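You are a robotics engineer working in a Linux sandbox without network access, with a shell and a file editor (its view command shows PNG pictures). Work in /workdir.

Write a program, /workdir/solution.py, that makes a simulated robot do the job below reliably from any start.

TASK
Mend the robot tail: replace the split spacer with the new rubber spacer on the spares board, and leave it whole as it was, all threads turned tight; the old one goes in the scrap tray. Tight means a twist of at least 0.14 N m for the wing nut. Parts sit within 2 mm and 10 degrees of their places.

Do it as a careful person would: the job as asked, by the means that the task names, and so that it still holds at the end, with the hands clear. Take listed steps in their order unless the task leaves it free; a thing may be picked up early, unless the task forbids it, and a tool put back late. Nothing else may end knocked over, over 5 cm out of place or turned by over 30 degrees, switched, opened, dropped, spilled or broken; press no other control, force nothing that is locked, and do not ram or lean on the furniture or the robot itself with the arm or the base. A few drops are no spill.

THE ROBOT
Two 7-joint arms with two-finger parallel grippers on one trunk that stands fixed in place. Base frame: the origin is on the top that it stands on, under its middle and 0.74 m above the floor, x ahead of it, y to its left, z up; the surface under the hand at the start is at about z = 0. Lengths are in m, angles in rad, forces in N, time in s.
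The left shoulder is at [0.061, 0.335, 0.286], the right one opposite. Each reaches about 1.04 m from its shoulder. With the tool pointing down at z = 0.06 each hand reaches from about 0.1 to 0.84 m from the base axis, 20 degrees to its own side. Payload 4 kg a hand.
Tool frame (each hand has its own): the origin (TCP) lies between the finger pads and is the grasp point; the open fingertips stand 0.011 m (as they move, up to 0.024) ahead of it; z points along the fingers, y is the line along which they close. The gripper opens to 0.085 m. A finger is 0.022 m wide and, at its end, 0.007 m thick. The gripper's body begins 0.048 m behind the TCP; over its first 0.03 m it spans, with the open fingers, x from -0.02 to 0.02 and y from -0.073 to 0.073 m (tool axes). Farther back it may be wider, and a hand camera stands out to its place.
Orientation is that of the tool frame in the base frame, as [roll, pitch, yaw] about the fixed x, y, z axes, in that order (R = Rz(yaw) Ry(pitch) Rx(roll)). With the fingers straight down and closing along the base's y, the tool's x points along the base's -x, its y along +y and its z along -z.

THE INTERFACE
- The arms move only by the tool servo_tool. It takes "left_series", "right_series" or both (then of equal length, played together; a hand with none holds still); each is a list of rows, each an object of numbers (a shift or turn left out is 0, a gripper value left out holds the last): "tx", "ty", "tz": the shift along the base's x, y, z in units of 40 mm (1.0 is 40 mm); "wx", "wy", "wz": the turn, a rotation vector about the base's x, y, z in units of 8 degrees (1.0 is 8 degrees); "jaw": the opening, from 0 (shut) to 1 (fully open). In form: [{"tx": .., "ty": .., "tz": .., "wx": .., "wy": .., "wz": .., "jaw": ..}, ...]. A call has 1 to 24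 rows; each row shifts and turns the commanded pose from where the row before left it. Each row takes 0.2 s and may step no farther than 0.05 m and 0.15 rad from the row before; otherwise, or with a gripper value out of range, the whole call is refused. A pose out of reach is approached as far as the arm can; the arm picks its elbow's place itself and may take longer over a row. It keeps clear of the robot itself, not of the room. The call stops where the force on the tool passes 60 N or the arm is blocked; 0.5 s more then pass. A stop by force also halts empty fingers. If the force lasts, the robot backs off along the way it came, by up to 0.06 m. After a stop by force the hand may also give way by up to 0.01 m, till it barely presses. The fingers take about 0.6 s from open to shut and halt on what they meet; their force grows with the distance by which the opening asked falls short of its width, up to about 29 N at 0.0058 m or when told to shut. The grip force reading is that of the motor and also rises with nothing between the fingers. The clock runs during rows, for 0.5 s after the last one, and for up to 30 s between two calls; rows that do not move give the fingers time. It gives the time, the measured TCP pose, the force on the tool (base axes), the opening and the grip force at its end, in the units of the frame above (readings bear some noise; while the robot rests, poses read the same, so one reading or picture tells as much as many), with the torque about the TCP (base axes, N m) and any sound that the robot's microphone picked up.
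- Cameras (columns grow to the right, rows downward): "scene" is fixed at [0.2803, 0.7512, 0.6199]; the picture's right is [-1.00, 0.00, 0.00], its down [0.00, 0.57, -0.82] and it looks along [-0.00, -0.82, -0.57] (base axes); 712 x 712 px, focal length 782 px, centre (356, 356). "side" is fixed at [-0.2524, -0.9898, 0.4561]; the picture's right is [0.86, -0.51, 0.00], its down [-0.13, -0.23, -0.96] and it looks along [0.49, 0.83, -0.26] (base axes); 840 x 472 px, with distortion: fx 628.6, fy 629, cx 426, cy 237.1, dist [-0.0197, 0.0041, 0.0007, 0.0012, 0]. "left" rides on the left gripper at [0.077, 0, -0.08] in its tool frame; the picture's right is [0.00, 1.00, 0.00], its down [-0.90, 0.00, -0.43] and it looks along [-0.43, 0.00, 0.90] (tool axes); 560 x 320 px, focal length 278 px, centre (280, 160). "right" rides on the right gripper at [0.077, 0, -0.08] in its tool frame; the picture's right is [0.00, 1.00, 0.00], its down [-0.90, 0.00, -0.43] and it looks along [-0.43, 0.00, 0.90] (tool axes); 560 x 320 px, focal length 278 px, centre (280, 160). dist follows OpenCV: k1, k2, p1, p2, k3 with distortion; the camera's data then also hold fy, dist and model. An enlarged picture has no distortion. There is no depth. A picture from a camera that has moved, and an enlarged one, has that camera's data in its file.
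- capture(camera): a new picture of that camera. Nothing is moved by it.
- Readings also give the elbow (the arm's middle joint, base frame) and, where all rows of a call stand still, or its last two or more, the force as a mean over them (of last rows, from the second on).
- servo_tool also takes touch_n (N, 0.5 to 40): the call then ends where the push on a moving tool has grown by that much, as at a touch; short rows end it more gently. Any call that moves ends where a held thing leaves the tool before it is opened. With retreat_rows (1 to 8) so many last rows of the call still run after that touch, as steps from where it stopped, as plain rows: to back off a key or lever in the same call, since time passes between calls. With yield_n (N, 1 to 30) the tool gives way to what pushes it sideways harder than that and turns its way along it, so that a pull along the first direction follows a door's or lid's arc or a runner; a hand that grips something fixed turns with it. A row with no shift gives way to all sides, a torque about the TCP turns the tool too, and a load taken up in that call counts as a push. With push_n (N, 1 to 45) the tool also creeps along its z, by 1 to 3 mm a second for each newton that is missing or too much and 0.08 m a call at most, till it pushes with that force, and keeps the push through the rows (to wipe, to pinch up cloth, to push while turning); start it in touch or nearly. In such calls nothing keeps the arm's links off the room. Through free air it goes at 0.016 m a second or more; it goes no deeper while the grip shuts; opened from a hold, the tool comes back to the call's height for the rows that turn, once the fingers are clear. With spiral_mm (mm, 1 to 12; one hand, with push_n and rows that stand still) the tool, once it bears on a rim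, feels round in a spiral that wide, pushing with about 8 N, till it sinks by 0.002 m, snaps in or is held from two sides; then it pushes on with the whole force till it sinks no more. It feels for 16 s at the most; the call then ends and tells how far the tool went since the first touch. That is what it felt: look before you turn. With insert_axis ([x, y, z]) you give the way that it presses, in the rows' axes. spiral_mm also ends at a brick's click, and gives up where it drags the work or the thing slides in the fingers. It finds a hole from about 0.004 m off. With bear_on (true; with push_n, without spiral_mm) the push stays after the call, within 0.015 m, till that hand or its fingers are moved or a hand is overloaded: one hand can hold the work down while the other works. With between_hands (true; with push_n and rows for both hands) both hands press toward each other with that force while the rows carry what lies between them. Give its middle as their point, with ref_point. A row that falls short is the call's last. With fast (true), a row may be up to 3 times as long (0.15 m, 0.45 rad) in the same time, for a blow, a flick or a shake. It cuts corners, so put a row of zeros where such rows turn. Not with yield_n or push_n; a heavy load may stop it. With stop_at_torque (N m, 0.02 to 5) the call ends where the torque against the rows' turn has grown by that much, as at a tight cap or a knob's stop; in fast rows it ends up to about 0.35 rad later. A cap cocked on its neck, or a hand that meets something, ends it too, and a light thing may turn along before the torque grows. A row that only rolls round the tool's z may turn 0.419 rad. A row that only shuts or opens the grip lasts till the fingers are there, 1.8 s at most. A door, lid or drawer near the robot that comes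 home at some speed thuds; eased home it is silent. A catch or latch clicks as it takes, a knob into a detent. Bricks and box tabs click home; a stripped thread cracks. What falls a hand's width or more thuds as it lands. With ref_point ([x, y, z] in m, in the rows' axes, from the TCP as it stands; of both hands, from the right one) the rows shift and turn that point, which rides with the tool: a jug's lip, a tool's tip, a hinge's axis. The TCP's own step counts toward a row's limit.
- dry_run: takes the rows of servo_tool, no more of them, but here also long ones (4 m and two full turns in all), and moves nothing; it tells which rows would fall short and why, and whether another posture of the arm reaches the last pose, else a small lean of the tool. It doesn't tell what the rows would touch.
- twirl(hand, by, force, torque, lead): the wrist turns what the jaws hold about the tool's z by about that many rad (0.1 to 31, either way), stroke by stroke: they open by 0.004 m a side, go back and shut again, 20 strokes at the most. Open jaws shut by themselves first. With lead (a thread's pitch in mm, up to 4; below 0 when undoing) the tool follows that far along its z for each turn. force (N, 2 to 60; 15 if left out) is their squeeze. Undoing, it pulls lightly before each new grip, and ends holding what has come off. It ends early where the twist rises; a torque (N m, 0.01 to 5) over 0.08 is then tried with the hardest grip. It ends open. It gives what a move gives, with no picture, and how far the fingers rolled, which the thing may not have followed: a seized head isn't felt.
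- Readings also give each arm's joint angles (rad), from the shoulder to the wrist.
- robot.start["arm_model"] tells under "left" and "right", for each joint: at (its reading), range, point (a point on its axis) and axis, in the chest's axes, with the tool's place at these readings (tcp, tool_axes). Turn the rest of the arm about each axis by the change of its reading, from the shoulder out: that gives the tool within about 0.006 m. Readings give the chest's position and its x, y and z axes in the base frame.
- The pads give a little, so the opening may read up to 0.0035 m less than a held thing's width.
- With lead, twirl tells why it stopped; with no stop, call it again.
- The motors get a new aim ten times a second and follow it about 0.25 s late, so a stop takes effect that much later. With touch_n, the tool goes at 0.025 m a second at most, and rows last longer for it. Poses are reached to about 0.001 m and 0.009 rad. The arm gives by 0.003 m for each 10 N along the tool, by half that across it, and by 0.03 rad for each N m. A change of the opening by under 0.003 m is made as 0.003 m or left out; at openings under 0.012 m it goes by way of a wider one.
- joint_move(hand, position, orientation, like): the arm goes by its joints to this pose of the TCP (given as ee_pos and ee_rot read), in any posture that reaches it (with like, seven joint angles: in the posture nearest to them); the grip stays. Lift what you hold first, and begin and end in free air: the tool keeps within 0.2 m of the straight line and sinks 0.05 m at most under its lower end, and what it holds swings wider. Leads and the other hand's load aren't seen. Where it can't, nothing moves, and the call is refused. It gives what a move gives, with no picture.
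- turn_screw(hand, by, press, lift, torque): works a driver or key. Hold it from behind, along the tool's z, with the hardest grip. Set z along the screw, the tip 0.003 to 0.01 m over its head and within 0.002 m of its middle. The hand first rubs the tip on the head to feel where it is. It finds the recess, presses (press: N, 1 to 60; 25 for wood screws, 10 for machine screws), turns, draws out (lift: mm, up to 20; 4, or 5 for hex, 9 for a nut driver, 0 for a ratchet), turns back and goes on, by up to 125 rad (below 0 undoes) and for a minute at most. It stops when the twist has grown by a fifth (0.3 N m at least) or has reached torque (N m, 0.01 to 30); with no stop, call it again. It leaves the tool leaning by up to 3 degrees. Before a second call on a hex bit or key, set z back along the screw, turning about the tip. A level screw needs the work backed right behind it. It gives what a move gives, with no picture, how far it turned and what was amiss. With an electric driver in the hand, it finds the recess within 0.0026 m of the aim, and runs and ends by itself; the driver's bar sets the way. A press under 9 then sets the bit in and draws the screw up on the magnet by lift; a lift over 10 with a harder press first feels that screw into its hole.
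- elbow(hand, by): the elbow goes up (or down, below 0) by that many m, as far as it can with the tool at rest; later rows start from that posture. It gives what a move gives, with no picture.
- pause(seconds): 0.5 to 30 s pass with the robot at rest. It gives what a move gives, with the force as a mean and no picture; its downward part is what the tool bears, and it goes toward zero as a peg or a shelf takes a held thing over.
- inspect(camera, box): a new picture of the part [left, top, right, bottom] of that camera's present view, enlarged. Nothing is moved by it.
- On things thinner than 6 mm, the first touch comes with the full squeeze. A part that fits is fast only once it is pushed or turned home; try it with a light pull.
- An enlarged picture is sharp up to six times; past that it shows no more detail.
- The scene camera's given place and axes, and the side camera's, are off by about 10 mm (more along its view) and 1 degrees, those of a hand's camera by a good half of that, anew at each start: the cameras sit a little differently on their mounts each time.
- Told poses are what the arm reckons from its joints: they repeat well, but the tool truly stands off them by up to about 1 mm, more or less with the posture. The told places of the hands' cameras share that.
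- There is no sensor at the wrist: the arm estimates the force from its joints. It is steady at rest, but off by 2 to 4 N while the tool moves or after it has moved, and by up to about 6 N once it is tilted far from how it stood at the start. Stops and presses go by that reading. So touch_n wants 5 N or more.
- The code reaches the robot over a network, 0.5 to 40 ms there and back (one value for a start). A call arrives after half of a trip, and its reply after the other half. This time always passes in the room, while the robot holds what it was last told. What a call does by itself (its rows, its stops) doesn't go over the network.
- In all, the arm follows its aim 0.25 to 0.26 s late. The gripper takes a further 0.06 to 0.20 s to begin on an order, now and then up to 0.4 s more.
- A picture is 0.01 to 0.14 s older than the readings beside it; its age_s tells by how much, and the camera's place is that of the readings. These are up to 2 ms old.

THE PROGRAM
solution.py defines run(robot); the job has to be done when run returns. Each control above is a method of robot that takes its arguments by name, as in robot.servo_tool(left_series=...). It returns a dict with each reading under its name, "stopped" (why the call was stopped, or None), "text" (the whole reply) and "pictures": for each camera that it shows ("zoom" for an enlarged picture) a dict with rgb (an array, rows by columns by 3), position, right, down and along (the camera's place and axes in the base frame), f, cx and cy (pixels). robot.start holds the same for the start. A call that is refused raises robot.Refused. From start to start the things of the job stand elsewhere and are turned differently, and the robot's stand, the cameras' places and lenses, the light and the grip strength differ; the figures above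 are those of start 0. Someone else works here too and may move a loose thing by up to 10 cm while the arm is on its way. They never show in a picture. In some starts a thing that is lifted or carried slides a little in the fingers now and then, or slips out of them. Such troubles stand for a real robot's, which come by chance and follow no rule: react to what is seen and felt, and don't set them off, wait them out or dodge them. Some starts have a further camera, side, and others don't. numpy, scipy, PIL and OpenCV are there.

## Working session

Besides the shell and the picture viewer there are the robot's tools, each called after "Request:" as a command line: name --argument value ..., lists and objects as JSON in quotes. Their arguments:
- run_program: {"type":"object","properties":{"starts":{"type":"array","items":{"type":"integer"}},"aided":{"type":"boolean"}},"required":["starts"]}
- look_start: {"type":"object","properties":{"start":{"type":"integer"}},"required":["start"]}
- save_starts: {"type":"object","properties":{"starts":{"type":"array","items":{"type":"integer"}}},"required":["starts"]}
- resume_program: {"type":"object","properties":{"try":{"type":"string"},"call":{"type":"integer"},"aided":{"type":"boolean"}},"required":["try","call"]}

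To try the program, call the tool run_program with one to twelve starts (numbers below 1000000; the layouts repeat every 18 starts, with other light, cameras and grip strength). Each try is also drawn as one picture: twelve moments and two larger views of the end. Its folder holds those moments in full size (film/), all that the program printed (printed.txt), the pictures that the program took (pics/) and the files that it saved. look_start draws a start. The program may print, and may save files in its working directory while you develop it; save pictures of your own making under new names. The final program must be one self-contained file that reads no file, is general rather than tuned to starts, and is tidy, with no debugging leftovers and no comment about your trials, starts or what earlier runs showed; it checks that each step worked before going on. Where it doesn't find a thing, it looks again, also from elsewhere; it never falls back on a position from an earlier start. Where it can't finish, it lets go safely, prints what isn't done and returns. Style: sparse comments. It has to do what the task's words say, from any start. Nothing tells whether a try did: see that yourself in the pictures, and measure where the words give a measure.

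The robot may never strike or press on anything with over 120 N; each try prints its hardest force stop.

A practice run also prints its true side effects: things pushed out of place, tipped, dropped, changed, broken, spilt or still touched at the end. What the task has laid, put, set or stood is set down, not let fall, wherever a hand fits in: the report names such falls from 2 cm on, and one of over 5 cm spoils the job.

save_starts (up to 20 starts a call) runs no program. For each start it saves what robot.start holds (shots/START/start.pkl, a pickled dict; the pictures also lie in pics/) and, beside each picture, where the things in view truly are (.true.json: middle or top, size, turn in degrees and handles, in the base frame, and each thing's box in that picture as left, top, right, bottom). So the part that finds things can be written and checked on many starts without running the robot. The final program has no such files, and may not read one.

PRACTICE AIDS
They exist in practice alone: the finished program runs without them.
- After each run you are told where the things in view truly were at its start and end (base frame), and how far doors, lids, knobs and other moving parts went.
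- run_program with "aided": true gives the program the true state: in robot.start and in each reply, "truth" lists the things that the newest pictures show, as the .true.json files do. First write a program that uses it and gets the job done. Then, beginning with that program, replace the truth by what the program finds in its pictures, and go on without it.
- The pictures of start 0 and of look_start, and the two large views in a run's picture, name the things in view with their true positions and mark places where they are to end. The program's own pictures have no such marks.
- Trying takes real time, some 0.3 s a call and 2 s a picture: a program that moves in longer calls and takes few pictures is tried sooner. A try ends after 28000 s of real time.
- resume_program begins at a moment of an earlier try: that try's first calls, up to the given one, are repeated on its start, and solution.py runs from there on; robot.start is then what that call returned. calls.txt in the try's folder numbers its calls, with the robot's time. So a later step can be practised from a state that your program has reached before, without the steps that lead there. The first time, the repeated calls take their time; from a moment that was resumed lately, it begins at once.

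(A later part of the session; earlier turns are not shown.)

```bash
cd /workdir && sed -n 520,880p dev/ctl.py
```

```text
            view = self.picture(apply(stand, np.vstack([PLATE.marks[:, :3] * MM, Z * 0.205])), 0.02)
            plate_score, stand = locate(view, PLATE, [stand @ upright((0, 0), 0, yaw) for yaw in yaws], 0.025, (0.01, 0.01, 0.005, 0.01, 0.01, 0.1))
            tip_score, tip = locate(view, self.tip.shape, [raised(stand, self.tip.seat)], 0.015, (0.01, 0.01, 0.005, 0.01, 0.01, 1e-4))
            note('cal', plate_score, tip_score, stand[:3, 3], tip[:3, 3]); sketch(view, 'cal', (PLATE, stand), (self.tip.shape, tip))  #DEV
            if min(plate_score, tip_score) < 0.45:
                raise Mishap('the tail is not where it seemed')
            seen.append((view, matches(view, PLATE, stand, 2.5), matches(view, self.tip.shape, tip, 2.5)))
            stand, yaws = upright(stand[:2, 3], 0, yaw_of(stand)), [0]
        sigma = np.array([0.005] * 3 + [0.01] * 3 + [0.01, 0.01, 0.05, 0.001, 0.001])

        def errors(x):
            d = x * sigma
            T, result = stand @ upright(d[6:8], 0, d[8]), []
            for view, plate, tip in seen:
                view.set_mount(nudged(CAMERA, d[:6]))
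                result += [misfit(view, T @ upright(d[9:]), plate), misfit(view, raised(T, self.tip.seat), tip)]
            return result

        weight = 0.3 * np.concatenate([found[3] for _, *both in seen for found in both])
        x = solve(lambda x: np.concatenate(errors(x)), np.zeros(11), weight, (100, 30, 10, 5, 3, 2, 2))
        note('mount', x * sigma * 1000, np.array([np.median(abs(e)) for e in errors(x)]))  #DEV
        if max(np.median(abs(e)) for e in errors(x)) > 2.5:
            raise Mishap('the tail moved while it was measured')
        d = x * sigma
        self.mount = nudged(CAMERA, d[:6])
        self.stand = self.fin_side([view for view, _, _ in seen], stand @ upright(d[6:8], 0, d[8]))

    def see_stand(self):
        """Measure the stand from over it; look for it afresh if it has been moved."""
        for _ in range(3):
            view = self.picture(apply(self.stand, PLATE.marks[:, :3] * MM), 0.025)
            score, T = self.fit_plate(view, self.stand, (-0.2, 0, 0.2), 0.02)
            note('stand', score, T[:2, 3] - self.stand[:2, 3], np.degrees(yaw_of(T))); sketch(view, 'stand', (PLATE, T))  #DEV
            if score > 0.5:
                return self.move_stand(T)
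            back = self.arm.aim
            views = self.survey()
            place = self.rough_stand(views)[:3, 3]
            self.arm.move(hand_pose(place + 0.3 * Z, self.arm.easy_twist(hand_pose(place, 0))))
            view = self.picture(apply(upright(place), PLATE.marks[:, :3] * MM), 0.035)
            score, T = self.fit_plate(view, upright(place), np.arange(9) * PI / 18, 0.025)
            if score > 0.5:
                self.move_stand(self.fin_side(views + [view], T))
                for view in views:
                    self.table.note(view, self.known_things(view))
                raise Mishap('the tail has been moved')
            self.travel(back)
        raise Mishap('the tail is not to be seen')

    def see_rod(self):
        self.see_stand()
        view = self.picture(apply(self.stand, [Z * 0.16, Z * ROD_TOP]))
        score, T = locate(view, ROD, [self.stand], 0.002, (0.002, 0.002, 1e-5, 1e-5, 1e-5, 1e-4), self.occluders(view))
        note('rod', score, T[:2, 3] - self.stand[:2, 3]); sketch(view, 'rod', (ROD, T))  #DEV
        if score > 0.4 and norm(T[:2, 3] - self.stand[:2, 3]) < 0.002:
            self.move_stand(upright(T[:2, 3], 0, yaw_of(self.stand)))

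    def looks_right(self, view, part, score, T, others=()):
        """Whether a fit has the part's outline and colour."""
        inside = hull(view.project(part.points(T)), view.rgb.shape[:2])
        orange = (self.table.classify(view.rgb[inside][::7]) == ORANGE).mean() if inside.any() else 0.0
        good = score > (0.36 if part is self.nut else 0.45) and (orange > 0.25) == part.orange
        note('fit', part.name, good, score, orange, T[:3, 3], np.degrees(T[:2, 2]), np.degrees(yaw_of(T)), truth(part, T)); sketch(view, part.name, (part.shape, T, others))  #DEV
        return good

    def fit(self, view, part, guesses, span, sigma, others=()):
        """The part's best fit in a picture, or None."""
        score, T = locate(view, part.shape, guesses, span, part.leeway(sigma), others, keep=min(6, 2 + len(guesses) // 4))
        if T[2, 2] < 0.3:
            T = self.grounded(view, part, T)
        return T if self.looks_right(view, part, score, T, others) else None

    def grounded(self, view, part, T):
        """A lying part's pose, shifted along the line of sight till the part rests on the table, board, tray or plate."""
        middle = apply(T, part.shape.middle)
        on_plate = abs(apply(inv(self.stand), middle))[:2].max() < 0.052
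        floors = [height for label, height in ((BOARD, 0.008), (TRAY, 0.004)) if self.table.covers(label, middle)]
        gap = part.bottom(T) - max(floors + [0.014 * on_plate])
        return pose((view.eye - middle) * -gap / (view.eye - middle)[2]) @ T if abs(gap) < 0.012 else T

    def see(self, part):
        """Measure a part where it is believed to be; False if it isn't there."""
        view = self.picture(part.points(), 0.016)
        if part.on_tail:
            T = self.fit(view, part, [part.pose], 0.008, (0.005, 0.005, 0.001, 0.02, 0.02, 0.2), [(ROD, self.stand)])
            if T is None or abs(T[2, 3] - part.pose[2, 3]) > 0.004:
                return False
            self.move_stand(pose(np.r_[T[:2, 3] - self.stand[:2, 3], 0]) @ self.stand)
        else:
            T = self.fit(view, part, [part.pose], 0.012, (0.005, 0.005, 0.002, 0.05, 0.05, 0.2), [(PLATE, self.stand)])
        if T is not None:
            part.pose = self.levelled(part, T)
        return T is not None

    def levelled(self, part, T):
        """A pose that is level within the measuring error, made exactly so."""
        if T[2, 2] < np.cos(0.09):
            return T
        middle = apply(T, part.shape.middle)
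        return upright(middle, middle[2] - part.shape.middle[2], yaw_of(T))

    def see_hold(self):
        """Measure how the held part sits in the fingers."""
        part = self.held
        view = self.picture(part.points(self.arm.T @ self.in_hand), 0.014)
        was = view.hand @ self.in_hand
        pads = view.hand @ pose(Z * 0.018)
        slid = [pads @ pose(R=rot(Y * a)) @ inv(pads) @ raised(was, dz) for a in np.arange(-3, 4) * 0.17 for dz in (-0.004, 0, 0.005)]
        fits = []
        for shape in SQUEEZED.get(part.shape, [part.shape]):
            score, T = locate(view, shape, [was], 0.003, part.leeway((0.004, 0.004, 1e-4, 0.005, 0.005, 0.15)))
            fits.append((score + 0.05, T))
            fits.append(locate(view, shape, slid, 0.008, part.leeway((0.004, 0.004, 0.003, 0.1, 0.1, 0.2)), keep=5))
        score, T = max(fits, key=lambda fit: fit[0])
        note('   fits', np.array([f[0] for f in fits]))  #DEV
        if not self.looks_right(view, part, score, T):
            self.unload()
            raise Mishap('the %s was not seen in the fingers' % part.name)
        note('hold', part.name, (inv(view.hand) @ T)[:3, 3] - self.in_hand[:3, 3], np.degrees(rotvec((inv(was) @ T)[:3, :3])))  #DEV
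        self.in_hand = inv(view.hand) @ T

    def find_on_rod(self, part):
        if any(p.on_tail and p is not part and p.seat >= part.seat for p in self.parts):
            return False
        self.hover(self.stand[:3, 3], 0.25)
        self.see_stand()
        heights = np.r_[np.arange(part.seat, ROD_TOP, 0.004), ROD_TOP]
        yaws = np.arange(0, part.period, PI / 8) if part.period else [0]
        view = self.picture(np.vstack([part.points(raised(self.stand, z)) for z in heights[[0, -1]]]))
        guesses = [self.stand @ upright((0, 0), z, yaw) for z in heights for yaw in yaws]
        T = self.fit(view, part, guesses, 0.001, (0.001, 0.001, 0.003, 0.05, 0.05, 0.2), [(ROD, self.stand)])
        if T is None or norm(T[:2, 3] - self.stand[:2, 3]) > 0.003 or T[2, 3] < part.seat - 0.003:
            return False
        part.pose, part.on_tail = self.levelled(part, T), True
        return True

    def candidates(self, view, part):
        """Places of patches in a whole picture that have about the part's colour and size."""
        label = self.table.labels(view, self.known_things(view, part))
        mask = label == ORANGE if part.orange else (label == GREY) | (label == OTHER)
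        places = []
        for blob in blobs(morph(morph(mask, cv2.MORPH_CLOSE, 3), cv2.MORPH_OPEN, 2), 8):
            P = view.ground(np.argwhere(blob)[:, ::-1].astype(float), 0.01)
            around = label[morph(blob, cv2.MORPH_DILATE, 15) & ~blob]
            if 0.012 < np.ptp(P, axis=0).max() < 0.08 and np.isin(around, (WOOD, BOARD, TRAY, UNSEEN)).mean() > 0.45:
                places.append(P.mean(0))
        return places

    def likely_places(self, part, views):
        """Where a part may be, as one look after another suggests; last of all, round the foot of the tail."""
        tail, last = self.stand[:3, 3], [] if part.pose is None else [part.middle]
        lookouts = last + [tail + d for d in ((0, 0.12, 0), (0, -0.12, 0), (0.1, 0.25, 0), (0.05, -0.28, 0))] + [(0.25, 0.2, 0), (0.25, -0.1, 0)]
        nearness = lambda p: sum(norm(p - q) for q in last)
        for view in list(views) + lookouts:
            if not isinstance(view, View):
                try:
                    self.hover(view, 0.28)
                except NoRoom:
                    continue
                view = self.map_table()
            note('candidates', np.array(self.candidates(view, part))); sketch(view, 'seek')  #DEV
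            yield from sorted(self.candidates(view, part), key=nearness)
        yield from sorted(tail + ring(0.055, 0.015, 1)[:, :3], key=nearness)

    def find(self, part, views=()):
        """Look for a part: on the rod, round its last place, then all over the table."""
        if part.pose is not None and norm(part.middle[:2] - self.stand[:2, 3]) < 0.03 and self.find_on_rod(part):
            return
        part.on_tail, tried = False, []
        for p in self.likely_places(part, views):
            if sum(norm(p - q) < 0.02 for q in tried) > 1 or norm(p[:2] - self.arm.shoulder[:2]) > 0.75:
                continue
            tried.append(p)
            try:
                self.hover(p, 0.12)
            except NoRoom:
                continue
            view = self.picture(p + np.array([-X, X, -Y, Y]) * 0.025, 0.015)
            T = self.fit(view, part, part.rests(p), 0.02, (0.005, 0.005, 0.003, 0.1, 0.1, 0.2), [(PLATE, self.stand)])
            if T is not None and all(norm(apply(T, part.shape.middle) - other.middle) > 0.008 for other in self.loose_parts(part)):
                part.pose = self.levelled(part, T)
                return
        raise Mishap('the %s is not to be found' % part.name)

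    def see_tray(self):
        """The middle of the tray's floor, with x along its length."""
        for attempt in range(3):
            cells = GRID[self.table.outline(TRAY)]
            if len(cells):
                self.hover(cells.mean(0), 0.24)
                view = self.map_table()
                label = self.table.labels(view, self.known_things(view)[-5:])
                for blob in blobs(morph(label == TRAY, cv2.MORPH_CLOSE, 5), 1000)[:1]:
                    rim = view.ground(np.argwhere(blob)[:, ::-1].astype(float), 0.027)
                    centre, size, angle = cv2.minAreaRect(np.float32(rim[:, :2]))
                    note('tray', centre, size, angle); sketch(view, 'tray')  #DEV
                    if min(size) > 0.08 and max(size) > 0.1:
                        return upright(centre, 0.004, np.radians(angle) + PI / 2 * (size[1] > size[0]))
            if attempt or not len(cells):
                for view in self.survey():
                    self.table.note(view, self.known_things(view))
        raise Mishap('the scrap tray is not to be found')

    # ------------------------------------------------------------ taking and setting down

    def seats(self, part):
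        """The poses that a part may have on the tail, each with its cost."""
        turns = [0] if part.period == 2 * PI else TURNS
        cost = lambda turn: 2 * abs(wrap(turn, PI / 2)) if part.shape is SPACER else 0.3 * abs(turn) if part.period else 0
        return [(cost(turn), self.stand @ upright((0, 0), part.seat, turn)) for turn in turns]

    def goals(self, part, place):
        """Some of the poses in which a part may end, to judge its grips by."""
        if place == self.put_on:
            return [T for _, T in self.seats(part)[::3]]
        tray = GRID[self.table.outline(TRAY)]
        return [upright(tray.mean(0), 0, turn) for turn in TURNS[::3]] if place == self.scrap and len(tray) else []

    def approach(self, part, goals=()):
        """Bring the open hand over a part and measure it from there; gives the grip."""
        for _ in range(3):
            later = lambda G: min([self.arm.strain(goal @ G) for goal in goals] + [5]) if goals and part.stands else 0
            options = [(cost + later(G), part.pose @ G) for cost, G in part.grips()]
            T = self.choose(options, self.terrain(part, not part.on_tail), part.width)
            was = part.pose
            self.travel(at_height(T, 0.245) if part.on_tail else raised(T, 0.055))
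            self.arm.jaws(part.width + 0.014)
            if not self.see(part):
                self.find(part)
            elif norm(part.pose[:3, 3] - was[:3, 3]) < 0.006 and norm(rotvec((inv(was) @ part.pose)[:3, :3])) < 0.12:
                return inv(was) @ T
        raise Mishap('the %s does not stay in its place' % part.name)

    def descend(self, T):
        """Lower the open fingers round a part."""
        self.arm.move(at_height(T, self.arm.aim[2, 3]))
        if self.arm.feel(T[2, 3] + 0.008) > 0.003:
            raise Mishap('something is under the fingers')
        self.arm.settle(raised(T, 0.006))
        if self.arm.feel(T[2, 3], step=0.003) > 2.5 * MM:
            raise Mishap('something is under the fingers')

    def holds(self, part):
        return -0.0045 < self.arm.width - part.width < 0.0015 and self.arm.squeeze > 3

    def take(self, part, goals):
        arm = self.arm
        if part is self.nut and part.on_tail:
            self.spin_nut(2 * PI * max(1, round((THREAD_START - part.pose[2, 3]) / PITCH) + 0.3))
        if not part.on_tail and self.table.covers(TRAY, part.middle):
            self.tray = self.see_tray()
        for cramped in (False, True):
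            try:
                if part.disc and not part.stands:
                    self.topple(part)
                grip = self.approach(part, goals)
                break
            except NoRoom:
                if cramped or part.on_tail:
                    raise
                self.fetch(part)
        self.descend(part.pose @ grip)
        arm.jaws(part.width - 0.0045 if part.shape is SPACER else 0)
        note('gripped', part.name, arm.width, arm.squeeze, (inv(part.pose @ grip) @ arm.T)[:3, 3], arm.force)  #DEV
        if not self.holds(part):
            raise Mishap('the fingers missed the %s' % part.name)
        if not part.period:
            part.pose = part.pose @ upright((0, 0), 0, np.arctan2(-grip[0, 1], grip[1, 1]))
        self.held, self.in_hand = part, inv(arm.T) @ part.pose
        self.in_hand[1, 3] -= apply(self.in_hand, part.shape.middle)[1]
        if part.on_tail:
            self.draw_off(part)
        else:
            arm.move(raised(arm.aim, 0.04), step=0.012)

    def fetch(self, part):
        """Grab a part anyhow where there is no room for a proper grip, and put it in the open."""
        arm, points, options = self.arm, part.points(), []
        frame, width = upright(part.middle, max(0, points[:, 2].min())), 2 * part.shape.radius
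        for turn, pitch, tips, back in product(TURNS, np.arange(-4, 5) * 0.22, (1.5 * MM, 4 * MM), (-0.006, 0, 0.006)):
            T = frame @ part.grip(turn, pitch, tips) @ pose(X * back)
            options.append((2 * abs(pitch) + 300 * tips + 200 * abs(back) + 50 * np.ptp(points @ T[:3, 1]), T))
        T = self.choose(options, self.terrain(part), width - 0.008)
        self.travel(raised(T, 0.055))
        arm.jaws(width + 0.006)
        self.descend(T)
        arm.jaws(0)
        note('fetched', part.name, arm.width)  #DEV
        if arm.width < 0.003:
            raise Mishap('the fingers missed the %s' % part.name)
        self.held, self.in_hand = part, inv(arm.T) @ part.pose
        arm.move(raised(arm.aim, 0.04), step=0.012)
        self.unload()
        self.find(part)

    def topple(self, part):
        """Push over a disc that stands on its rim."""
        arm, H = self.arm, self.terrain(part)
        frames = [upright(part.middle, part.middle[2] + 0.006, part.heading + turn) for turn in (0, PI)]
        frames = [F for F in frames if not H[distance_to(apply(F, 0.025 * X)) < 0.025].any()]
        T = self.choose([(0, F @ hand_pose((-0.023, 0, reach_of(0)), turn)) for F in frames for turn in (-PI / 2, PI / 2)], H, 0)
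        self.travel(raised(T, 0.04))
        arm.jaws(0)
        self.descend(T)
        arm.push(pose(1.1 * (part.middle - T[:3, 3]) * (1, 1, 0)) @ T, step=0.005, touch_n=8)
        arm.move(raised(arm.aim, 0.05), step=0.02)
        arm.jaws(0.05)
        self.find(part)

    def draw_off(self, part):
        arm, start, load = self.arm, self.arm.aim, self.arm.force[2]
        clear = start[2, 3] + ROD_TOP + 0.012 - part.pose[2, 3]
        if part is self.tip:
            arm.push(raised(start, 0.012), step=0.004)
            free = arm.force[2] > load - 8
        else:
            free = arm.feel(clear, force=8) < 0.004
        note('drawn', free, arm.force, arm.text[-40:])  #DEV
        if not free:
            arm.feel(start[2, 3])
            self.release()
            raise Mishap('the %s sticks on the rod' % part.name)
        part.on_tail = False
        arm.move(at_height(arm.aim, clear + 0.01), step=0.015)

    def release(self, spread=0.014):
        self.held.pose = self.arm.T @ self.in_hand
        width, self.held = max(self.held.width, self.arm.width), None
        self.arm.jaws(width + spread)

    def set_down(self, place, ground=0.0, spread=0.014):
        """Lower the held part from over its place till the ground bears it, and let go."""
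        arm, part = self.arm, self.held
        self.travel(raised(place @ inv(self.in_hand), 0.05))
        self.see_hold()
        goal = place @ inv(self.in_hand)
        goal = raised(goal, max(0, ground - apply(goal, finger_points(arm.width))[:, 2].min()))
        arm.move(raised(goal, 0.04))
        short = arm.feel(goal[2, 3] - 0.004, force=6, step=0.004, slack=0.007)
        note('set down', part.name, short - 0.004, arm.force)  #DEV
        if short > 0.008:
            raise Mishap('something is under the %s' % part.name)
        self.release(spread)
        part.pose = self.levelled(part, part.pose)
        arm.move(raised(arm.aim, 0.055), step=0.02)

    def unload(self):
        """Let go just over the bare table, however the part may sit in the fingers."""
        arm, part = self.arm, self.held
        self.in_hand = inv(part.grip(0))
        goal = self.free_spot(part) @ inv(self.in_hand)
        self.travel(raised(goal, 0.05))
        arm.feel(goal[2, 3], force=6, step=0.004, slack=0.007)
        for _ in range(2):
            arm.jaws(arm.width + 0.003)
        self.release(0.01)
        arm.move(raised(arm.aim, 0.055), step=0.02)

    def resting(self, part):
        """How to set the held part down: upright, as nearly so as the hand can lean, or else as it lay."""
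        pitch = np.arctan2(self.in_hand[0, 2], -self.in_hand[2, 2])
```

```bash
cd /workdir && sed -n 880,1219p dev/ctl.py
```

```text
        pitch = np.arctan2(self.in_hand[0, 2], -self.in_hand[2, 2])
        lean = np.clip(pitch, *LEAN)
        if abs(pitch - lean) > part.slack:
            return part.at_origin(rot(-Z * part.heading) @ part.pose[:3, :3])
        return np.eye(4) if pitch == lean else part.at_origin((hand_pose((0, 0, 0), 0, lean) @ self.in_hand)[:3, :3])

    def free_spot(self, part):
        room, H = self.table.room(), self.terrain()
        reach = distance_to(self.arm.shoulder)
        for other in self.loose_parts():
            room = np.minimum(room, distance_to(other.middle) - (0.04 if other is self.new else 0.022))
        tail = distance_to(self.stand[:3, 3])
        cost = tail + 4 * np.maximum(0, 0.055 - room) + 2 * np.maximum(0, 0.3 - reach) + 2 * np.maximum(0, reach - 0.6)
        cost[(room < 0.038) | (tail < 0.135) | (reach < 0.255) | (reach > 0.7) | (GRID[..., 0] < 0.135)] = np.inf
        options, now = [], self.arm.twist(self.arm.aim)
        rest = self.resting(part)
        for _ in range(5 if self.in_hand[2, 2] < -0.9 else 20):
            best = np.unravel_index(cost.argmin(), cost.shape)
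            for place in (upright(GRID[best], 0, turn) for turn in TURNS):
                T = place @ rest @ inv(self.in_hand)
                later = self.regrip_strain(part, place, H) if rest[2, 2] < 0.7 else 0
                options.append((10 * cost[best] + 0.1 * abs(self.arm.twist(T) - now) + later, T))
            cost[distance_to(GRID[best]) < 0.04] = np.inf
        lowest = apply(rest @ inv(self.in_hand), finger_points(part.width))[:, 2].min()
        return self.choose(options, H + min(lowest, 0) - 0.003, part.width) @ self.in_hand

    def regrip_strain(self, part, place, H):
        """How awkward it would be to stand up a part that lies along this place's x."""
        T = place @ part.grip(PI, LEAN[0], MM)
        return min(20, 2 * self.arm.strain(T)) if self.clearance(T, cv2.dilate(H, np.ones((7, 7))), hand_points(part.width + 0.014)) > 0 else 20

    def lay_aside(self, part):
        for _ in range(3):
            try:
                place = self.free_spot(part)
            except NoRoom:
                self.unload()
                raise
            goal = place @ inv(self.in_hand)
            self.travel(at_height(goal, 0.2) @ pose(-0.02 * X))
            self.map_table()
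            if self.table.room()[distance_to(place[:3, 3]) < CELL].max() > 0.033:
                break
        self.set_down(place)
        if not self.see(part):
            self.find(part)

    def scrap(self, part):
        tray = self.tray = self.see_tray()
        poses = [tray @ upright((0, 0), 0, turn) @ inv(self.in_hand) for turn in TURNS]
        H = self.terrain()
        H[self.table.outline(TRAY) & (abs(apply(inv(tray), GRID)[..., :2]) > (0.06, 0.05)).any(-1)] = 0
        goal = self.choose([(3 * abs(T[:3, 1] @ tray[:3, 1]), T) for T in poses], H - 0.008, part.width - 0.006)
        self.set_down(goal @ self.in_hand, tray[2, 3], 0.008)
        if not self.see(part):
            self.find(part)

    # ------------------------------------------------------------ putting together

    def put_on(self, part):
        arm = self.arm
        options = [(cost, seat @ inv(self.in_hand)) for cost, seat in self.seats(part)]
        seat = inv(self.stand) @ self.choose(options, self.terrain(tail=False), part.width) @ self.in_hand
        goal = lambda z, shift=0: at_height(pose(shift * np.ones(3)) @ self.stand @ seat, z) @ inv(self.in_hand)
        for forward, sideways in ((0, 0), (0, 0), (1.2, 0), (-1.2, 0), (0, 1.2), (0, -1.2)):
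            ahead = np.cross(goal(0)[:3, 1], -Z)
            look = goal(ROD_TOP + 0.038, -0.035 * ahead)
            self.travel(look @ pose(R=rot(Y * max(0, -np.arcsin(look[2, 0])))))
            self.see_hold()
            if apply(inv(self.in_hand), finger_points(arm.width))[:, 2].min() < -1.5 * MM:
                self.lay_aside(part)
                raise Mishap('the %s has slid in the fingers' % part.name)
            self.see_rod()
            shift = (forward * ahead + sideways * goal(0)[:3, 1]) * MM
            arm.move(goal(ROD_TOP + 0.016, shift), step=0.02)
            arm.settle(goal(ROD_TOP + 0.004, shift), step=0.01)
            if self.press_tip(goal(part.seat)) if part is self.tip else self.slide_down(part, goal):
                part.on_tail = True
                self.release()
                part.pose = at_height(self.stand @ seat, THREAD_START if part is self.nut else part.seat)
                arm.move(at_height(arm.aim, 0.245), step=0.02)
                if not self.see(part):
                    self.find(part)
                return
            arm.feel(goal(ROD_TOP + 0.015)[2, 3], force=10)
        raise Mishap('the %s does not go onto the rod' % part.name)

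    def slide_down(self, part, goal):
        arm = self.arm
        rest = THREAD_START if part is self.nut else part.seat
        bottom = goal(rest)[2, 3] - 0.003
        above = arm.feel(bottom, force=6, step=0.004, slack=4.5 * MM) - 0.003
        note('slid', part.name, above, arm.force)  #DEV
        enough = 0.012 if part.shape is SPACER else 0.003
        for turn in (0.05, -0.1, 0.05):
            if above < enough - 1.5 * MM or rest + above > ROD_TOP - 0.003:
                break
            arm.push(self.stand @ upright((0, 0), 0, turn) @ inv(self.stand) @ arm.aim)
            above = arm.feel(bottom, force=9, step=0.003, slack=4.5 * MM) - 0.003
            note('slid', part.name, above, arm.force)  #DEV
        return above < enough

    def press_tip(self, home):
        arm = self.arm
        for _ in range(2):
            arm.push(at_height(arm.aim, home[2, 3] - 0.006), step=0.003, touch_n=20)
            note('pressed', arm.T[2, 3] - home[2, 3], arm.force, arm.text[-60:])  #DEV
            if 'snap' in arm.text or arm.T[2, 3] < home[2, 3] + 1.5 * MM:
                return True
        return False

    # ------------------------------------------------------------ the wing nut

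    def nut_hand(self, twist, dz=0.0):
        return hand_pose(np.r_[self.stand[:2, 3], self.nut.pose[2, 3] + dz + self.nut.tips + reach_of(self.nut.width)], twist)

    def grip_wings(self, direction):
        """Grip the wing tips where the wrist has room to turn this way; gives the twist and the room."""
        arm, nut = self.arm, self.nut
        first = arm.easy_twist(self.nut_hand(0)) - direction * 2.2
        twist = first + direction * ((direction * (yaw_of(nut.pose) + PI / 2 - first) + 0.02) % PI - 0.02)
        arm.jaws(0.05)
        arm.move(self.nut_hand(twist), turn=0.25)
        arm.settle(self.nut_hand(twist))
        arm.jaws(0)
        if abs(arm.width - nut.width) > 0.0015:
            raise Mishap('the fingers missed the wings')
        return twist, min(PI, 4.4 - abs(twist - first))

    def turn_nut(self, twist, by):
        lead = by / (2 * PI) * PITCH
        self.arm.push(self.nut_hand(twist + by, lead * (2 if by < 0 else 1)))
        z = np.clip(self.nut.pose[2, 3] + lead, self.nut.seat, THREAD_START)
        self.nut.pose = upright(self.stand[:2, 3], z, twist + by - PI / 2)

    def spin_nut(self, angle):
        """Turn the nut on the rod, half a turn a stroke; above zero undoes it."""
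        arm, direction = self.arm, np.sign(angle)
        grip = self.approach(self.nut)
        self.descend(self.nut.pose @ grip)
        while abs(angle) > 0.01:
            twist, room = self.grip_wings(direction)
            by = direction * min(room, abs(angle))
            self.turn_nut(twist, by)
            angle -= by
            note('stroke', angle / 2 / PI, arm.width, arm.torque, arm.force, arm.roll)  #DEV
        arm.jaws(0.05)
        arm.move(at_height(arm.aim, 0.245), step=0.02)

    def see_wings(self):
        """The yaws of the nut and of the stand, seen past the fingers; None if they aren't clear."""
        view = self.picture(np.vstack([self.nut.points(), apply(self.stand, PLATE.marks[:, :3] * MM)]), 0.004)
        guesses = [self.nut.pose @ upright((0, 0), 0, yaw) for yaw in (0, 0.15, 0.3)]
        T = self.fit(view, self.nut, guesses, 0.002, (0.002, 0.002, 5e-4, 1e-3, 1e-3, 0.2), [(ROD, self.stand)])
        score, stand = self.fit_plate(view, self.stand, (-0.2, -0.1, 0), 0.004)
        return None if T is None or score < 0.3 else np.array([yaw_of(T), yaw_of(stand)])

    def look_down_on_nut(self, turns):
        """The yaws of the nut, which may have made one of these turns, and of the stand, seen from above."""
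        nut = self.nut
        self.arm.move(at_height(self.arm.aim, 0.245), step=0.02)
        self.see_stand()
        view = self.picture(nut.points(), 0.016)
        guesses = [nut.pose @ upright((0, 0), 0, yaw) for yaw in turns]
        T = self.fit(view, nut, guesses, 0.003, (0.003, 0.003, 0.001, 0.02, 0.02, 0.2), [(ROD, self.stand)])
        if T is None or T[2, 3] > nut.seat + 3 * MM:
            raise Mishap('the wing nut has not run down the thread')
        nut.pose = upright(T[:2, 3], nut.seat, yaw_of(T))
        self.move_stand(upright(T[:2, 3], 0, yaw_of(self.stand)))
        return np.array([yaw_of(T), yaw_of(self.stand)])

    def snug_nut(self):
        """One stroke in small steps; True once the nut lags behind the fingers or takes the stand along."""
        self.descend(self.nut.pose @ self.approach(self.nut))
        twist, room = self.grip_wings(-1)
        first, stopped = self.see_wings(), False
        for turned in np.arange(0.2, room, 0.2):
            self.turn_nut(twist - turned + 0.2, -0.2)
            now = self.see_wings()
            stopped = first is None or now is None or wrap(now[0] - first[0] + turned, PI) > 0.075 or wrap(now[1] - first[1]) < -0.04
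            note('  lag', None if first is None or now is None else np.degrees(wrap(now - first + (turned, 0), PI)), self.arm.torque)  #DEV
            if stopped:
                break
        self.arm.jaws(0.05)
        return stopped

    def tighten_nut(self):
        """Bear on the wings' faces in short strokes; True once the nut holds against more than the twist asked."""
        arm, nut = self.arm, self.nut
        before = self.look_down_on_nut((0, 0.15, 0.3))
        for _ in range(4):
            middle = arm.easy_twist(self.nut_hand(0)) + 0.3
            twist = middle + wrap(yaw_of(nut.pose) - middle, PI)
            self.descend(self.nut_hand(twist, MM))
            arm.jaws(0)
            if abs(arm.width - HUB) > 1.5 * MM:
                raise Mishap('the fingers missed the hub of the wing nut')
            arm.push(self.nut_hand(twist - 0.47, MM), turn=0.07)
            held = arm.torque
            arm.jaws(0.05)
            held -= arm.torque
            after = self.look_down_on_nut(np.arange(5) * -0.12)
            nut_turn, stand_turn = wrap(before - after, PI)
            note('tighten', held, np.degrees(nut_turn), np.degrees(stand_turn))  #DEV
            if nut_turn - stand_turn > 0.3:
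                return False
            if held > 1.7 * TIGHT or held > TIGHT and stand_turn > 0.04:
                return True
            before = after
        return False

    def screw_down(self, attempt):
        nut, turns = self.nut, FREE_TURNS
        if attempt:
            self.find(nut)
            if not self.seated(nut):
                self.bring(nut, self.put_on, self.seated)
            turns = (nut.pose[2, 3] - nut.seat) / PITCH - 0.6
        if turns > 0.2:
            self.spin_nut(-2 * PI * turns)
        self.look_down_on_nut([0])
        for _ in range(8):
            if self.snug_nut() and self.tighten_nut():
                return
            self.arm.move(at_height(self.arm.aim, 0.245), step=0.02)
        raise Mishap('the wing nut does not come tight')

    # ------------------------------------------------------------ the job

    def seated(self, part):
        rest = THREAD_START if part is self.nut else part.seat
        yaw = wrap(yaw_of(part.pose) - yaw_of(self.stand)) if part.period == 2 * PI else 0
        return part.on_tail and part.pose[2, 3] < rest + 1.8 * MM and part.pose[2, 2] > np.cos(0.14) and abs(yaw) < 0.14

    def in_tray(self, part):
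        return self.tray is not None and not part.on_tail and (abs(apply(inv(self.tray), part.middle)) < (0.05, 0.04, 0.02)).all()

    def recover(self):
        """Get clear after a mishap, keeping what is still held."""
        arm = self.arm
        arm.read(self.robot.pause(seconds=1.0))
        arm.aim = arm.T
        if self.held and not self.holds(self.held):
            self.release()
        elif not self.held:
            arm.jaws(max(arm.width, 0.05))
        if arm.aim[2, 3] < 0.24:
            arm.feel(0.25 if arm.aim[2, 3] > 0.1 else arm.aim[2, 3] + 0.05, force=12)
            arm.aim = arm.T

    def keep_trying(self, step, tries=8):
        for attempt in range(tries):
            try:
                return step(attempt)
            except self.troubles as mishap:
                note('MISHAP', repr(mishap), '' if isinstance(mishap, Mishap) else _tb.format_exc()[-600:])  #DEV
                last = mishap
                try:
                    self.recover()
                    if attempt % 2 and isinstance(mishap, NoRoom):
                        self.take_posture()
                except self.troubles:
                    continue
        raise last

    def bring(self, part, place, is_there):
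        def step(attempt):
            if attempt and not self.held:
                self.find(part)
                if is_there(part):
                    return
            if not self.held:
                self.take(part, self.goals(part, place))
            for _ in range(5):
                if self.in_hand[2, 2] < (-0.7 if part.shape is SPACER else -0.98):
                    break
                self.lay_aside(part)
                self.take(part, self.goals(part, place))
            else:
                raise Mishap('the %s does not stand up' % part.name)
            place(part)
            if not is_there(part):
                raise Mishap('the %s did not end in its place' % part.name)
        note('=== bring', part.name, place.__name__)  #DEV
        self.keep_trying(step)

    def prepare(self):
        right = self.other_arm
        right.move(at_height(right.aim, 0.4))
        park = hand_pose((0.28, -0.62, 0.42), 0)
        right.move(hand_pose(park[:3, 3], swing_twist(right.aim)[1] + right.easy_twist(park) - right.easy_twist(right.aim)))
        self.take_posture()

        def step(attempt):
            views = self.survey()
            self.table = Table(views)
            self.calibrate(self.rough_stand(views))
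            return views
        views = self.keep_trying(step, 3)
        for part in self.stack + [self.split]:
            part.pose, part.on_tail = raised(self.stand, part.seat), True
        for view in views:
            view.set_mount(self.mount)
            self.table.note(view, self.known_things(view), lasting=True)
        self.keep_trying(lambda attempt: self.find(self.new, views[:2 * (attempt == 0)]), 2)

    def steps(self):
        steps = [('find the tail and the new spacer', self.prepare)]
        for part in self.stack:
            steps.append(('take off the ' + part.name, partial(self.bring, part, self.lay_aside, lambda p: not p.on_tail)))
        steps.append(('put the split spacer in the scrap tray', partial(self.bring, self.split, self.scrap, self.in_tray)))
        for part in [self.new] + self.stack[::-1]:
            steps.append(('fit the ' + part.name, partial(self.bring, part, self.put_on, self.seated)))
            if part is self.nut:
                steps.append(('tighten the wing nut', partial(self.keep_trying, self.screw_down, 4)))
        return steps

    def withdraw(self):
        """Set down what is still held and take the hand clear."""
        def step(attempt):
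            if self.held:
                self.unload()
            self.rise(0.32)
        self.keep_trying(step, 3)


def run(robot):
    job = Job(robot)
    steps = job.steps()
    try:
        while steps:
            steps[0][1]()
            steps.pop(0)
    except job.troubles as trouble:
        note('GIVE UP', repr(trouble))  #DEV
        print('Stopped: %s. Not done: %s.' % (trouble, '; '.join(name for name, _ in steps)))
    try:
        job.withdraw()
    except job.troubles as trouble:
        print('The hand is not clear: %s.' % trouble)
```

```bash
cd /workdir && cat dev/hooks.py dev/build.py dev/ed.py dev/lg.py dev/ls.sh dev/t15.py dev/t16.py dev/t12.py; ls runs | tail -30
```

```text
# ---- dev hooks
import pickle as _pk, traceback as _tb, os as _os
_out = open('out.txt', 'w'); _S = {'n': 0, 'job': None, 'truth': None, 'log': []}
_os.makedirs('sk', exist_ok=True)
def _fmt(x):
    if isinstance(x, (float, np.floating)): return '%.4g' % round(float(x), 4)
    if isinstance(x, (np.ndarray, tuple)): return str(np.round(np.array(x, float), 4).tolist()).replace(' ', '')
    return str(x).replace('\n', ' ')
def note(*a):
    _out.write('%5.0f %s\n' % (_S['job'].arm.time, ' '.join(_fmt(x) for x in a))); _out.flush()
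def truth(part, T):
    names = {'tip': 'tail tip', 'wing nut': 'wing nut', 'split spacer': 'split spacer'}
    name = names.get(part.name, 'tail segment' if part.period else 'rubber spacer')
    c = apply(T, part.shape.middle + (X * 0.0065 if name == 'tail segment' else 0))
    ts = [t for t in _S['truth'] or [] if t['name'] == name and 'centre' in t]
    if not ts: return ''
    t = min(ts, key=lambda t: norm(c - t['centre']))
    return 'err %s yaw %s tilt %s' % (_fmt(np.round((c - t['centre']) * 1000, 1)), t['yaw'], t['tilt'])
def sketch(view, tag, *items):
    im = np.clip(view.rgb, 0, 255).astype(np.uint8).copy()
    for it in items:
        for u in view.outline(*it)[1]: im[int(round(u[1])), int(round(u[0]))] = (0, 255, 0)
    _S['n'] += 1
    cv2.imwrite('sk_%03d_t%d_%s.jpg' % (_S['n'], _S['job'].arm.time, tag.replace(' ', '')), im[..., ::-1], [cv2.IMWRITE_JPEG_QUALITY, 88])
    _S['log'].append(dict(tag=tag, t=_S['job'].arm.time, rgb=np.uint8(view.rgb), hand=view.hand, mount=inv(view.hand) @ view.camera, f=view.f, centre=view.centre, width=view.width,
                          items=[it[1] for it in items], truth=_S['truth'], stand=_S['job'].stand))
class _Spy:
    def __init__(s, r): s._r = r
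    def __getattr__(s, k):
        f = getattr(s._r, k)
        if k in ('start', 'Refused'): return f
        def g(**kw):
            o = f(**kw)
            if k in ('capture', 'inspect'): _S['truth'] = o.get('truth')
            if k == 'dry_run' and 'fall short' in o['text']: note('   dry', o['text'][:150])
            if k != 'dry_run':
                ex = [l for l in o['text'].split('\n') if l.startswith(('heard', 'left hand', 'right hand'))]
                if ex: note('   >>', ex)
                if o.get('stopped') and 'as was asked' not in o['stopped']: note('   STOP', o['stopped'])
            return o
        return g
_init = Job.__init__
def _init2(s, r): _init(s, r); _S['job'] = s
Job.__init__ = _init2
_run = run
def run(robot):
    try:
        _run(_Spy(robot)); note('END')
    except BaseException:
        note('CRASH', _tb.format_exc()[-900:])
    finally:
        _pk.dump(_S['log'], open('log.pkl', 'wb'))
        j = _S['job']
        if j.table is not None and j.stand is not None:
            pal = np.array([(190, 160, 120), (100, 160, 120), (200, 30, 30), (170, 170, 180), (250, 120, 0), (120, 0, 160), (0, 0, 0)], np.uint8)
            im = np.hstack([pal[j.table.label], np.dstack([np.uint8(np.sqrt(j.terrain() / 0.28) * 255)] * 3)])
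            cv2.imwrite('map.png', im[..., ::-1])
import re as _re
_START = int((_re.findall(r'start(\d+)', _os.getcwd()) or [0])[-1])
def _drop(j, part, k):
    rng = np.random.default_rng(_START * 10 + k)
    a, r = rng.uniform(-PI, PI), rng.choice([0.004, 0.012, 0.025, 0.035, 0.05])
    p = j.stand[:3, 3] + (r * np.cos(a), r * np.sin(a), rng.uniform(0.225, 0.24))
    pitch = 0
    if k % 2 and part is not j.tip:
        p, pitch = j.stand[:3, 3] + (-0.03, 0.1, 0.1), 1.2
    def get(att):
        if not j.held:
            if att: j.find(part)
            j.take(part, [])
        if pitch:
            G = j.choose([(0, hand_pose(p + d, t, pitch * 0.98)) for t in TURNS for d in (0, np.array([0, -0.2, 0]))], j.terrain() + 0.03, 0.04)
            j.travel(G)
        else:
            j.travel(hand_pose(p, j.arm.easy_twist(hand_pose(p, 0)) + rng.uniform(-1, 1)))
    j.keep_trying(get)
    j.release(); j.arm.read(j.robot.pause(seconds=2.5))
    j.robot.capture(camera='scene')
    names = {'tip': 'tail tip', 'wing nut': 'wing nut'}
    t = [t for t in _S['truth'] or [] if t['name'] == names.get(part.name, 'tail segment' if part.period else 'rubber spacer') and t['centre'][2] < 0.035 + 0.2 * (not part.disc)]
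    note('=== DROP', part.name, 'r', r, 'pitch', pitch, [(np.round(np.array(u['centre']) - j.stand[:3, 3], 3).tolist(), u['tilt']) for u in t])
    part.pose = j.arm.T @ j.in_hand
    j.keep_trying(lambda a: j.find(part), 2)
    j.bring(part, j.lay_aside, lambda p: not p.on_tail and p.pose[2, 2] > 0.99)
    note('=== RECOVERED')
_steps = Job.steps
def _steps2(j):
    s = _steps(j)
    if 1000 <= _START < 2000: return s[:2] + [('drop', partial(_drop, j, j.tip, k)) for k in range(5)]
    if 2000 <= _START < 3000: return s[:3] + [('drop', partial(_drop, j, j.nut, k)) for k in range(4)]
    if 3000 <= _START < 4000: return s[:4] + [('drop', partial(_drop, j, j.upper, k)) for k in range(5)]
    if 4000 <= _START < 5000: return s[:1] + [('drop', partial(_drop, j, j.new, k)) for k in range(8)]
    return s
Job.steps = _steps2
import sys
src=open('/workdir/dev/vis.py').read().rstrip()+'\n\n\n'+open('/workdir/dev/ctl.py').read()
if 'final' in sys.argv:
    src=''.join(l for l in src.splitlines(True) if '#DEV' not in l)
else:
    src+=open('/workdir/dev/hooks.py').read()
open(sys.argv[-1] if sys.argv[-1].endswith('.py') and len(sys.argv)>1 else '/workdir/solution.py','w').write(src)
compile(src,'s','exec'); print(len(src.splitlines()),'lines')
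class Ed:
    def __init__(s,f='/workdir/dev/ctl.py'): s.f=f; s.t=open(f).read()
    def rep(s,a,b,n=1):
        assert s.t.count(a)>=1,('missing',a)
        assert n==0 or s.t.count(a)==n,(a,s.t.count(a))
        s.t=s.t.replace(a,b)
    def cut(s,a,b,new):
        assert s.t.count(a)==1,(a,s.t.count(a))
        i=s.t.index(a); j=s.t.index(b,i+1); s.t=s.t[:i]+new+s.t[j:]
    def save(s): open(s.f,'w').write(s.t)
import os,pickle,sys,time,glob
os.chdir('/tmp'); sys.path.insert(0,'/workdir'); sys.path.insert(0,'/workdir/dev')
from solution import *
import solution as S
from lm import sheet
def view(l):
    v=View.__new__(View); v.hand=l['hand']; v.rgb=np.float32(l['rgb']); v.f=l['f']; v.centre=l['centre']; v.size=np.array(v.rgb.shape[1::-1]); v.width=l['width']; v.slopes={}; v.set_mount(l['mount']); return v
def load(d): return pickle.load(open('/workdir/runs/%s/log.pkl'%d,'rb'))
def draw(v,*items):
    im=np.uint8(v.rgb).copy()
    for it in items:
        for u in v.outline(*it)[1]: im[int(round(u[1])),int(round(u[0]))]=(0,255,0)
    return im
#!/bin/bash
# usage: ls.sh run_start [from] [to] [maxlines]
awk -v a=${2:-0} -v b=${3:-99999} '$1>=a && $1<=b' runs/$1/out.txt | grep -v " candidates \|   fits " | cut -c1-175 | awk '{k=$2; if(k=="dry"){n++; if(n==1)print substr($0,1,8) "dry " substr($0,45,110); next} if(n>1)print "   ...",n,"dry"; n=0; print}' | head -${4:-80}
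from lg import *
import re
class R:
    start=pickle.load(open('/workdir/shots/0/start.pkl','rb')); Refused=KeyError
j=Job(R); P={p.name:p for p in j.parts}
def filling(sh):
    g=np.stack(np.meshgrid(*[np.arange(-33,35,2.0)+0.3]*3),-1).reshape(-1,3)
    return g[sh.solid(g)]*MM
F={n:filling(p.shape) for n,p in P.items()}
names = {'tip': 'tail tip', 'wing nut': 'wing nut', 'split spacer': 'split spacer'}
rows=[]
for d in sorted(glob.glob('/workdir/runs/02[023]_*')):
    L=pickle.load(open(d+'/log.pkl','rb'))
    tab=Table([view(l) for l in L if l['tag']=='seek'][:1])
    for i,l in enumerate(L):
        if l['tag'] not in P: continue
        p=P[l['tag']]; T=l['items'][0]; v=view(l)
        c=apply(T,p.shape.middle+(X*0.0065 if p.period==2*PI else 0))
        if c[2]>0.04: continue
        name=names.get(p.name,'tail segment' if p.period else 'rubber spacer')
        ts=[t for t in l['truth'] or [] if t['name']==name and 'centre' in t]
        err=min([norm(c-t['centre']) for t in ts]+[1]); tt=min(ts,key=lambda t:norm(c-t['centre']))['tilt'] if ts else -1
        _,_,_,w,off=matches(v,p.shape,T,2.5,[(PLATE,l['stand'])]); sc=float((w*np.exp(-(off/1.2)**2)).mean()) if len(off)>20 else 0
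        uv=v.project(apply(T,F[p.name])); ok=v.inside(uv)
        if ok.sum()<5: continue
        rgb=v.colour(apply(T,F[p.name])); lab=tab.classify(rgb)
        H=hull(v.project(p.points(T)),v.rgb.shape[:2]); r=int(0.004*v.f/norm(c-v.eye))
        o=morph(H,cv2.MORPH_DILATE,4*r+1)&~morph(H,cv2.MORPH_DILATE,2*r+1); lo=tab.classify(v.rgb[o][::5])
        rows.append(dict(d=d[-9:],i=i,t=l['t'],name=p.name,err=err,sc=sc,tilt=np.degrees(np.arccos(np.clip(T[2,2],-1,1))),tt=tt,ins=np.bincount(lab,minlength=6)/len(lab),out=np.bincount(lo,minlength=6)/max(1,len(lo)),
            tint=np.median(tint(rgb)-tab.tint,0),light=np.median(rgb.mean(1))/tab.light))
pickle.dump(rows,open('/tmp/rows.pkl','wb'))
import pickle,numpy as np
np.set_printoptions(precision=2,suppress=True,linewidth=170)
R=pickle.load(open('/tmp/rows.pkl','rb'))
for grp in (['wing nut'],['top segment','second segment'],['split spacer'],['tip'],['top spacer','new spacer']):
    T=[r for r in R if r['name'] in grp and r['err']<0.007 and r['sc']>0.25]; Fa=[r for r in R if r['name'] in grp and r['err']>0.02 and r['sc']>0.28]
    print(grp,len(T),len(Fa),'  classes: wood board tray grey orange other')
    for q in (0,5,50,95,100): print('  T',q,'sc %.2f'%np.percentile([r['sc'] for r in T],q),'in',np.percentile([r['ins'] for r in T],q,axis=0),'out',np.percentile([r['out'] for r in T],q,axis=0),np.percentile([[*r['tint'],r['light']] for r in T],q,axis=0))
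    for r in sorted(Fa,key=lambda r:-r['ins'][3 if grp[0] in ('wing nut','top segment') else 4])[:14]: print('  F',r['d'],int(r['t']),'sc %.2f'%r['sc'],int(r['tilt']),r['ins'],r['out'],r['tint'],'%.2f'%r['light'])
from lg import *
rng=np.random.default_rng(0)
for d in sorted(glob.glob('/workdir/runs/010_*')):
    r=int(d.split('start')[1])
    log=pickle.load(open(d+'/log.pkl','rb'))
    class R:
        start=pickle.load(open('/workdir/shots/%d/start.pkl'%r,'rb'))
        Refused=KeyError
        @staticmethod
        def dry_run(**k): return {'text':'ok'}
    j=Job(R)
    V=[View(l['pic'],l['p'],CAMERA,l['w']) for l in log[:2]]
    j.table=Table(V); j.stand=j.rough_stand(V)
    for v in V: j.table.note(v,j.known_things(v),True)
    j.new.pose=upright(j.candidates(V[0],j.new)[0],0.008)
    j.arm.aim=hand_pose(j.stand[:3,3]+0.25*Z,j.arm.easy_twist(hand_pose(j.stand[:3,3],0)))
    j.arm.width=0.03
    for p in (j.tip,):
        p.pose=upright((0,0)); p.on_tail=True; j.held=p; j.in_hand=inv(p.grips()[1][1]); p.on_tail=False
        p.pose=j.free_spot(p); j.held=None
    res=[]; t0=time.time()
    for k in range(8):
        p=(j.nut,j.tip)[k//4]
        if k==4: j.nut.pose=None
        while True:
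            a=rng.uniform(-PI,PI); rad=rng.uniform(0.07,0.16); xy=j.stand[:2,3]+rad*np.array([np.cos(a),np.sin(a)])
            if j.table.room()[distance_to(xy)<CELL].max()>0.01 or rad<0.08: break
        p.pose=upright(xy,0,rng.uniform(-PI,PI))@(lambda a,b: p.at_origin(rot(Y*a)@rot(Z*(PI/2+b))))(*p.leans[[-1,-1,-1,1,0,0,0,0][k]])
        s='%s r%.0f:'%(p.name[0],rad*1000)
        try:
            for n in range(4):
                try: T=j.choose([(c,p.pose@G) for c,G in p.grips()],j.terrain(p),p.width)
                except NoRoom:
                    j.travel=lambda T: 1/0
                    try: j.fetch(p)
                    except ZeroDivisionError: s+=' fetch'; break
                s+=' g%.0f'%np.degrees(np.arccos(-T[2,2]*.99999))
                j.held=p; j.in_hand=inv(T)@p.pose
                p.pose=j.free_spot(p); H=p.pose@inv(j.in_hand); j.held=None
                s+=' p%.0f(%.1f)t%.0f d%.0f'%(np.degrees(np.arccos(-H[2,2]*.99999)),j.arm.strain(H),np.degrees(np.arccos(p.pose[2,2]*.99999)),-1000*min(0,apply(H,finger_points(p.width))[:,2].min()))
                if p.stands: break
            else:
                s+=' LOOP'; print(p.middle.round(3),p.pose[:3,2].round(2))
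                for c,G in p.grips()[:6]:
                    T=p.pose@G; print('   ',round(c,2),round(j.arm.strain(T),2),round(j.clearance(T,j.terrain(p),hand_points(p.width+.014)),4),round(j.clearance(T,j.terrain(p),hand_points(p.width)),4))
                print('  rs',j.regrip_strain(p,upright(p.middle,0,np.arctan2(p.pose[1,2],p.pose[0,2])),j.terrain(p)))
        except Mishap as e: s+=' FAIL'; j.held=None
        res.append(s)
    print(r,np.round(j.stand[:2,3],2),round(time.time()-t0),' | '.join(res))
020_start13
020_start14
020_start16
020_start5
020_start8
021_start3
022_start1001
022_start1002
022_start1003
022_start1004
022_start101
022_start102
022_start103
022_start104
022_start2001
022_start2002
022_start2003
022_start2004
023_start1005
023_start1006
023_start101
023_start105
023_start2005
023_start2006
023_start2007
023_start3001
023_start3002
023_start3003
023_start4001
023_start4002
```

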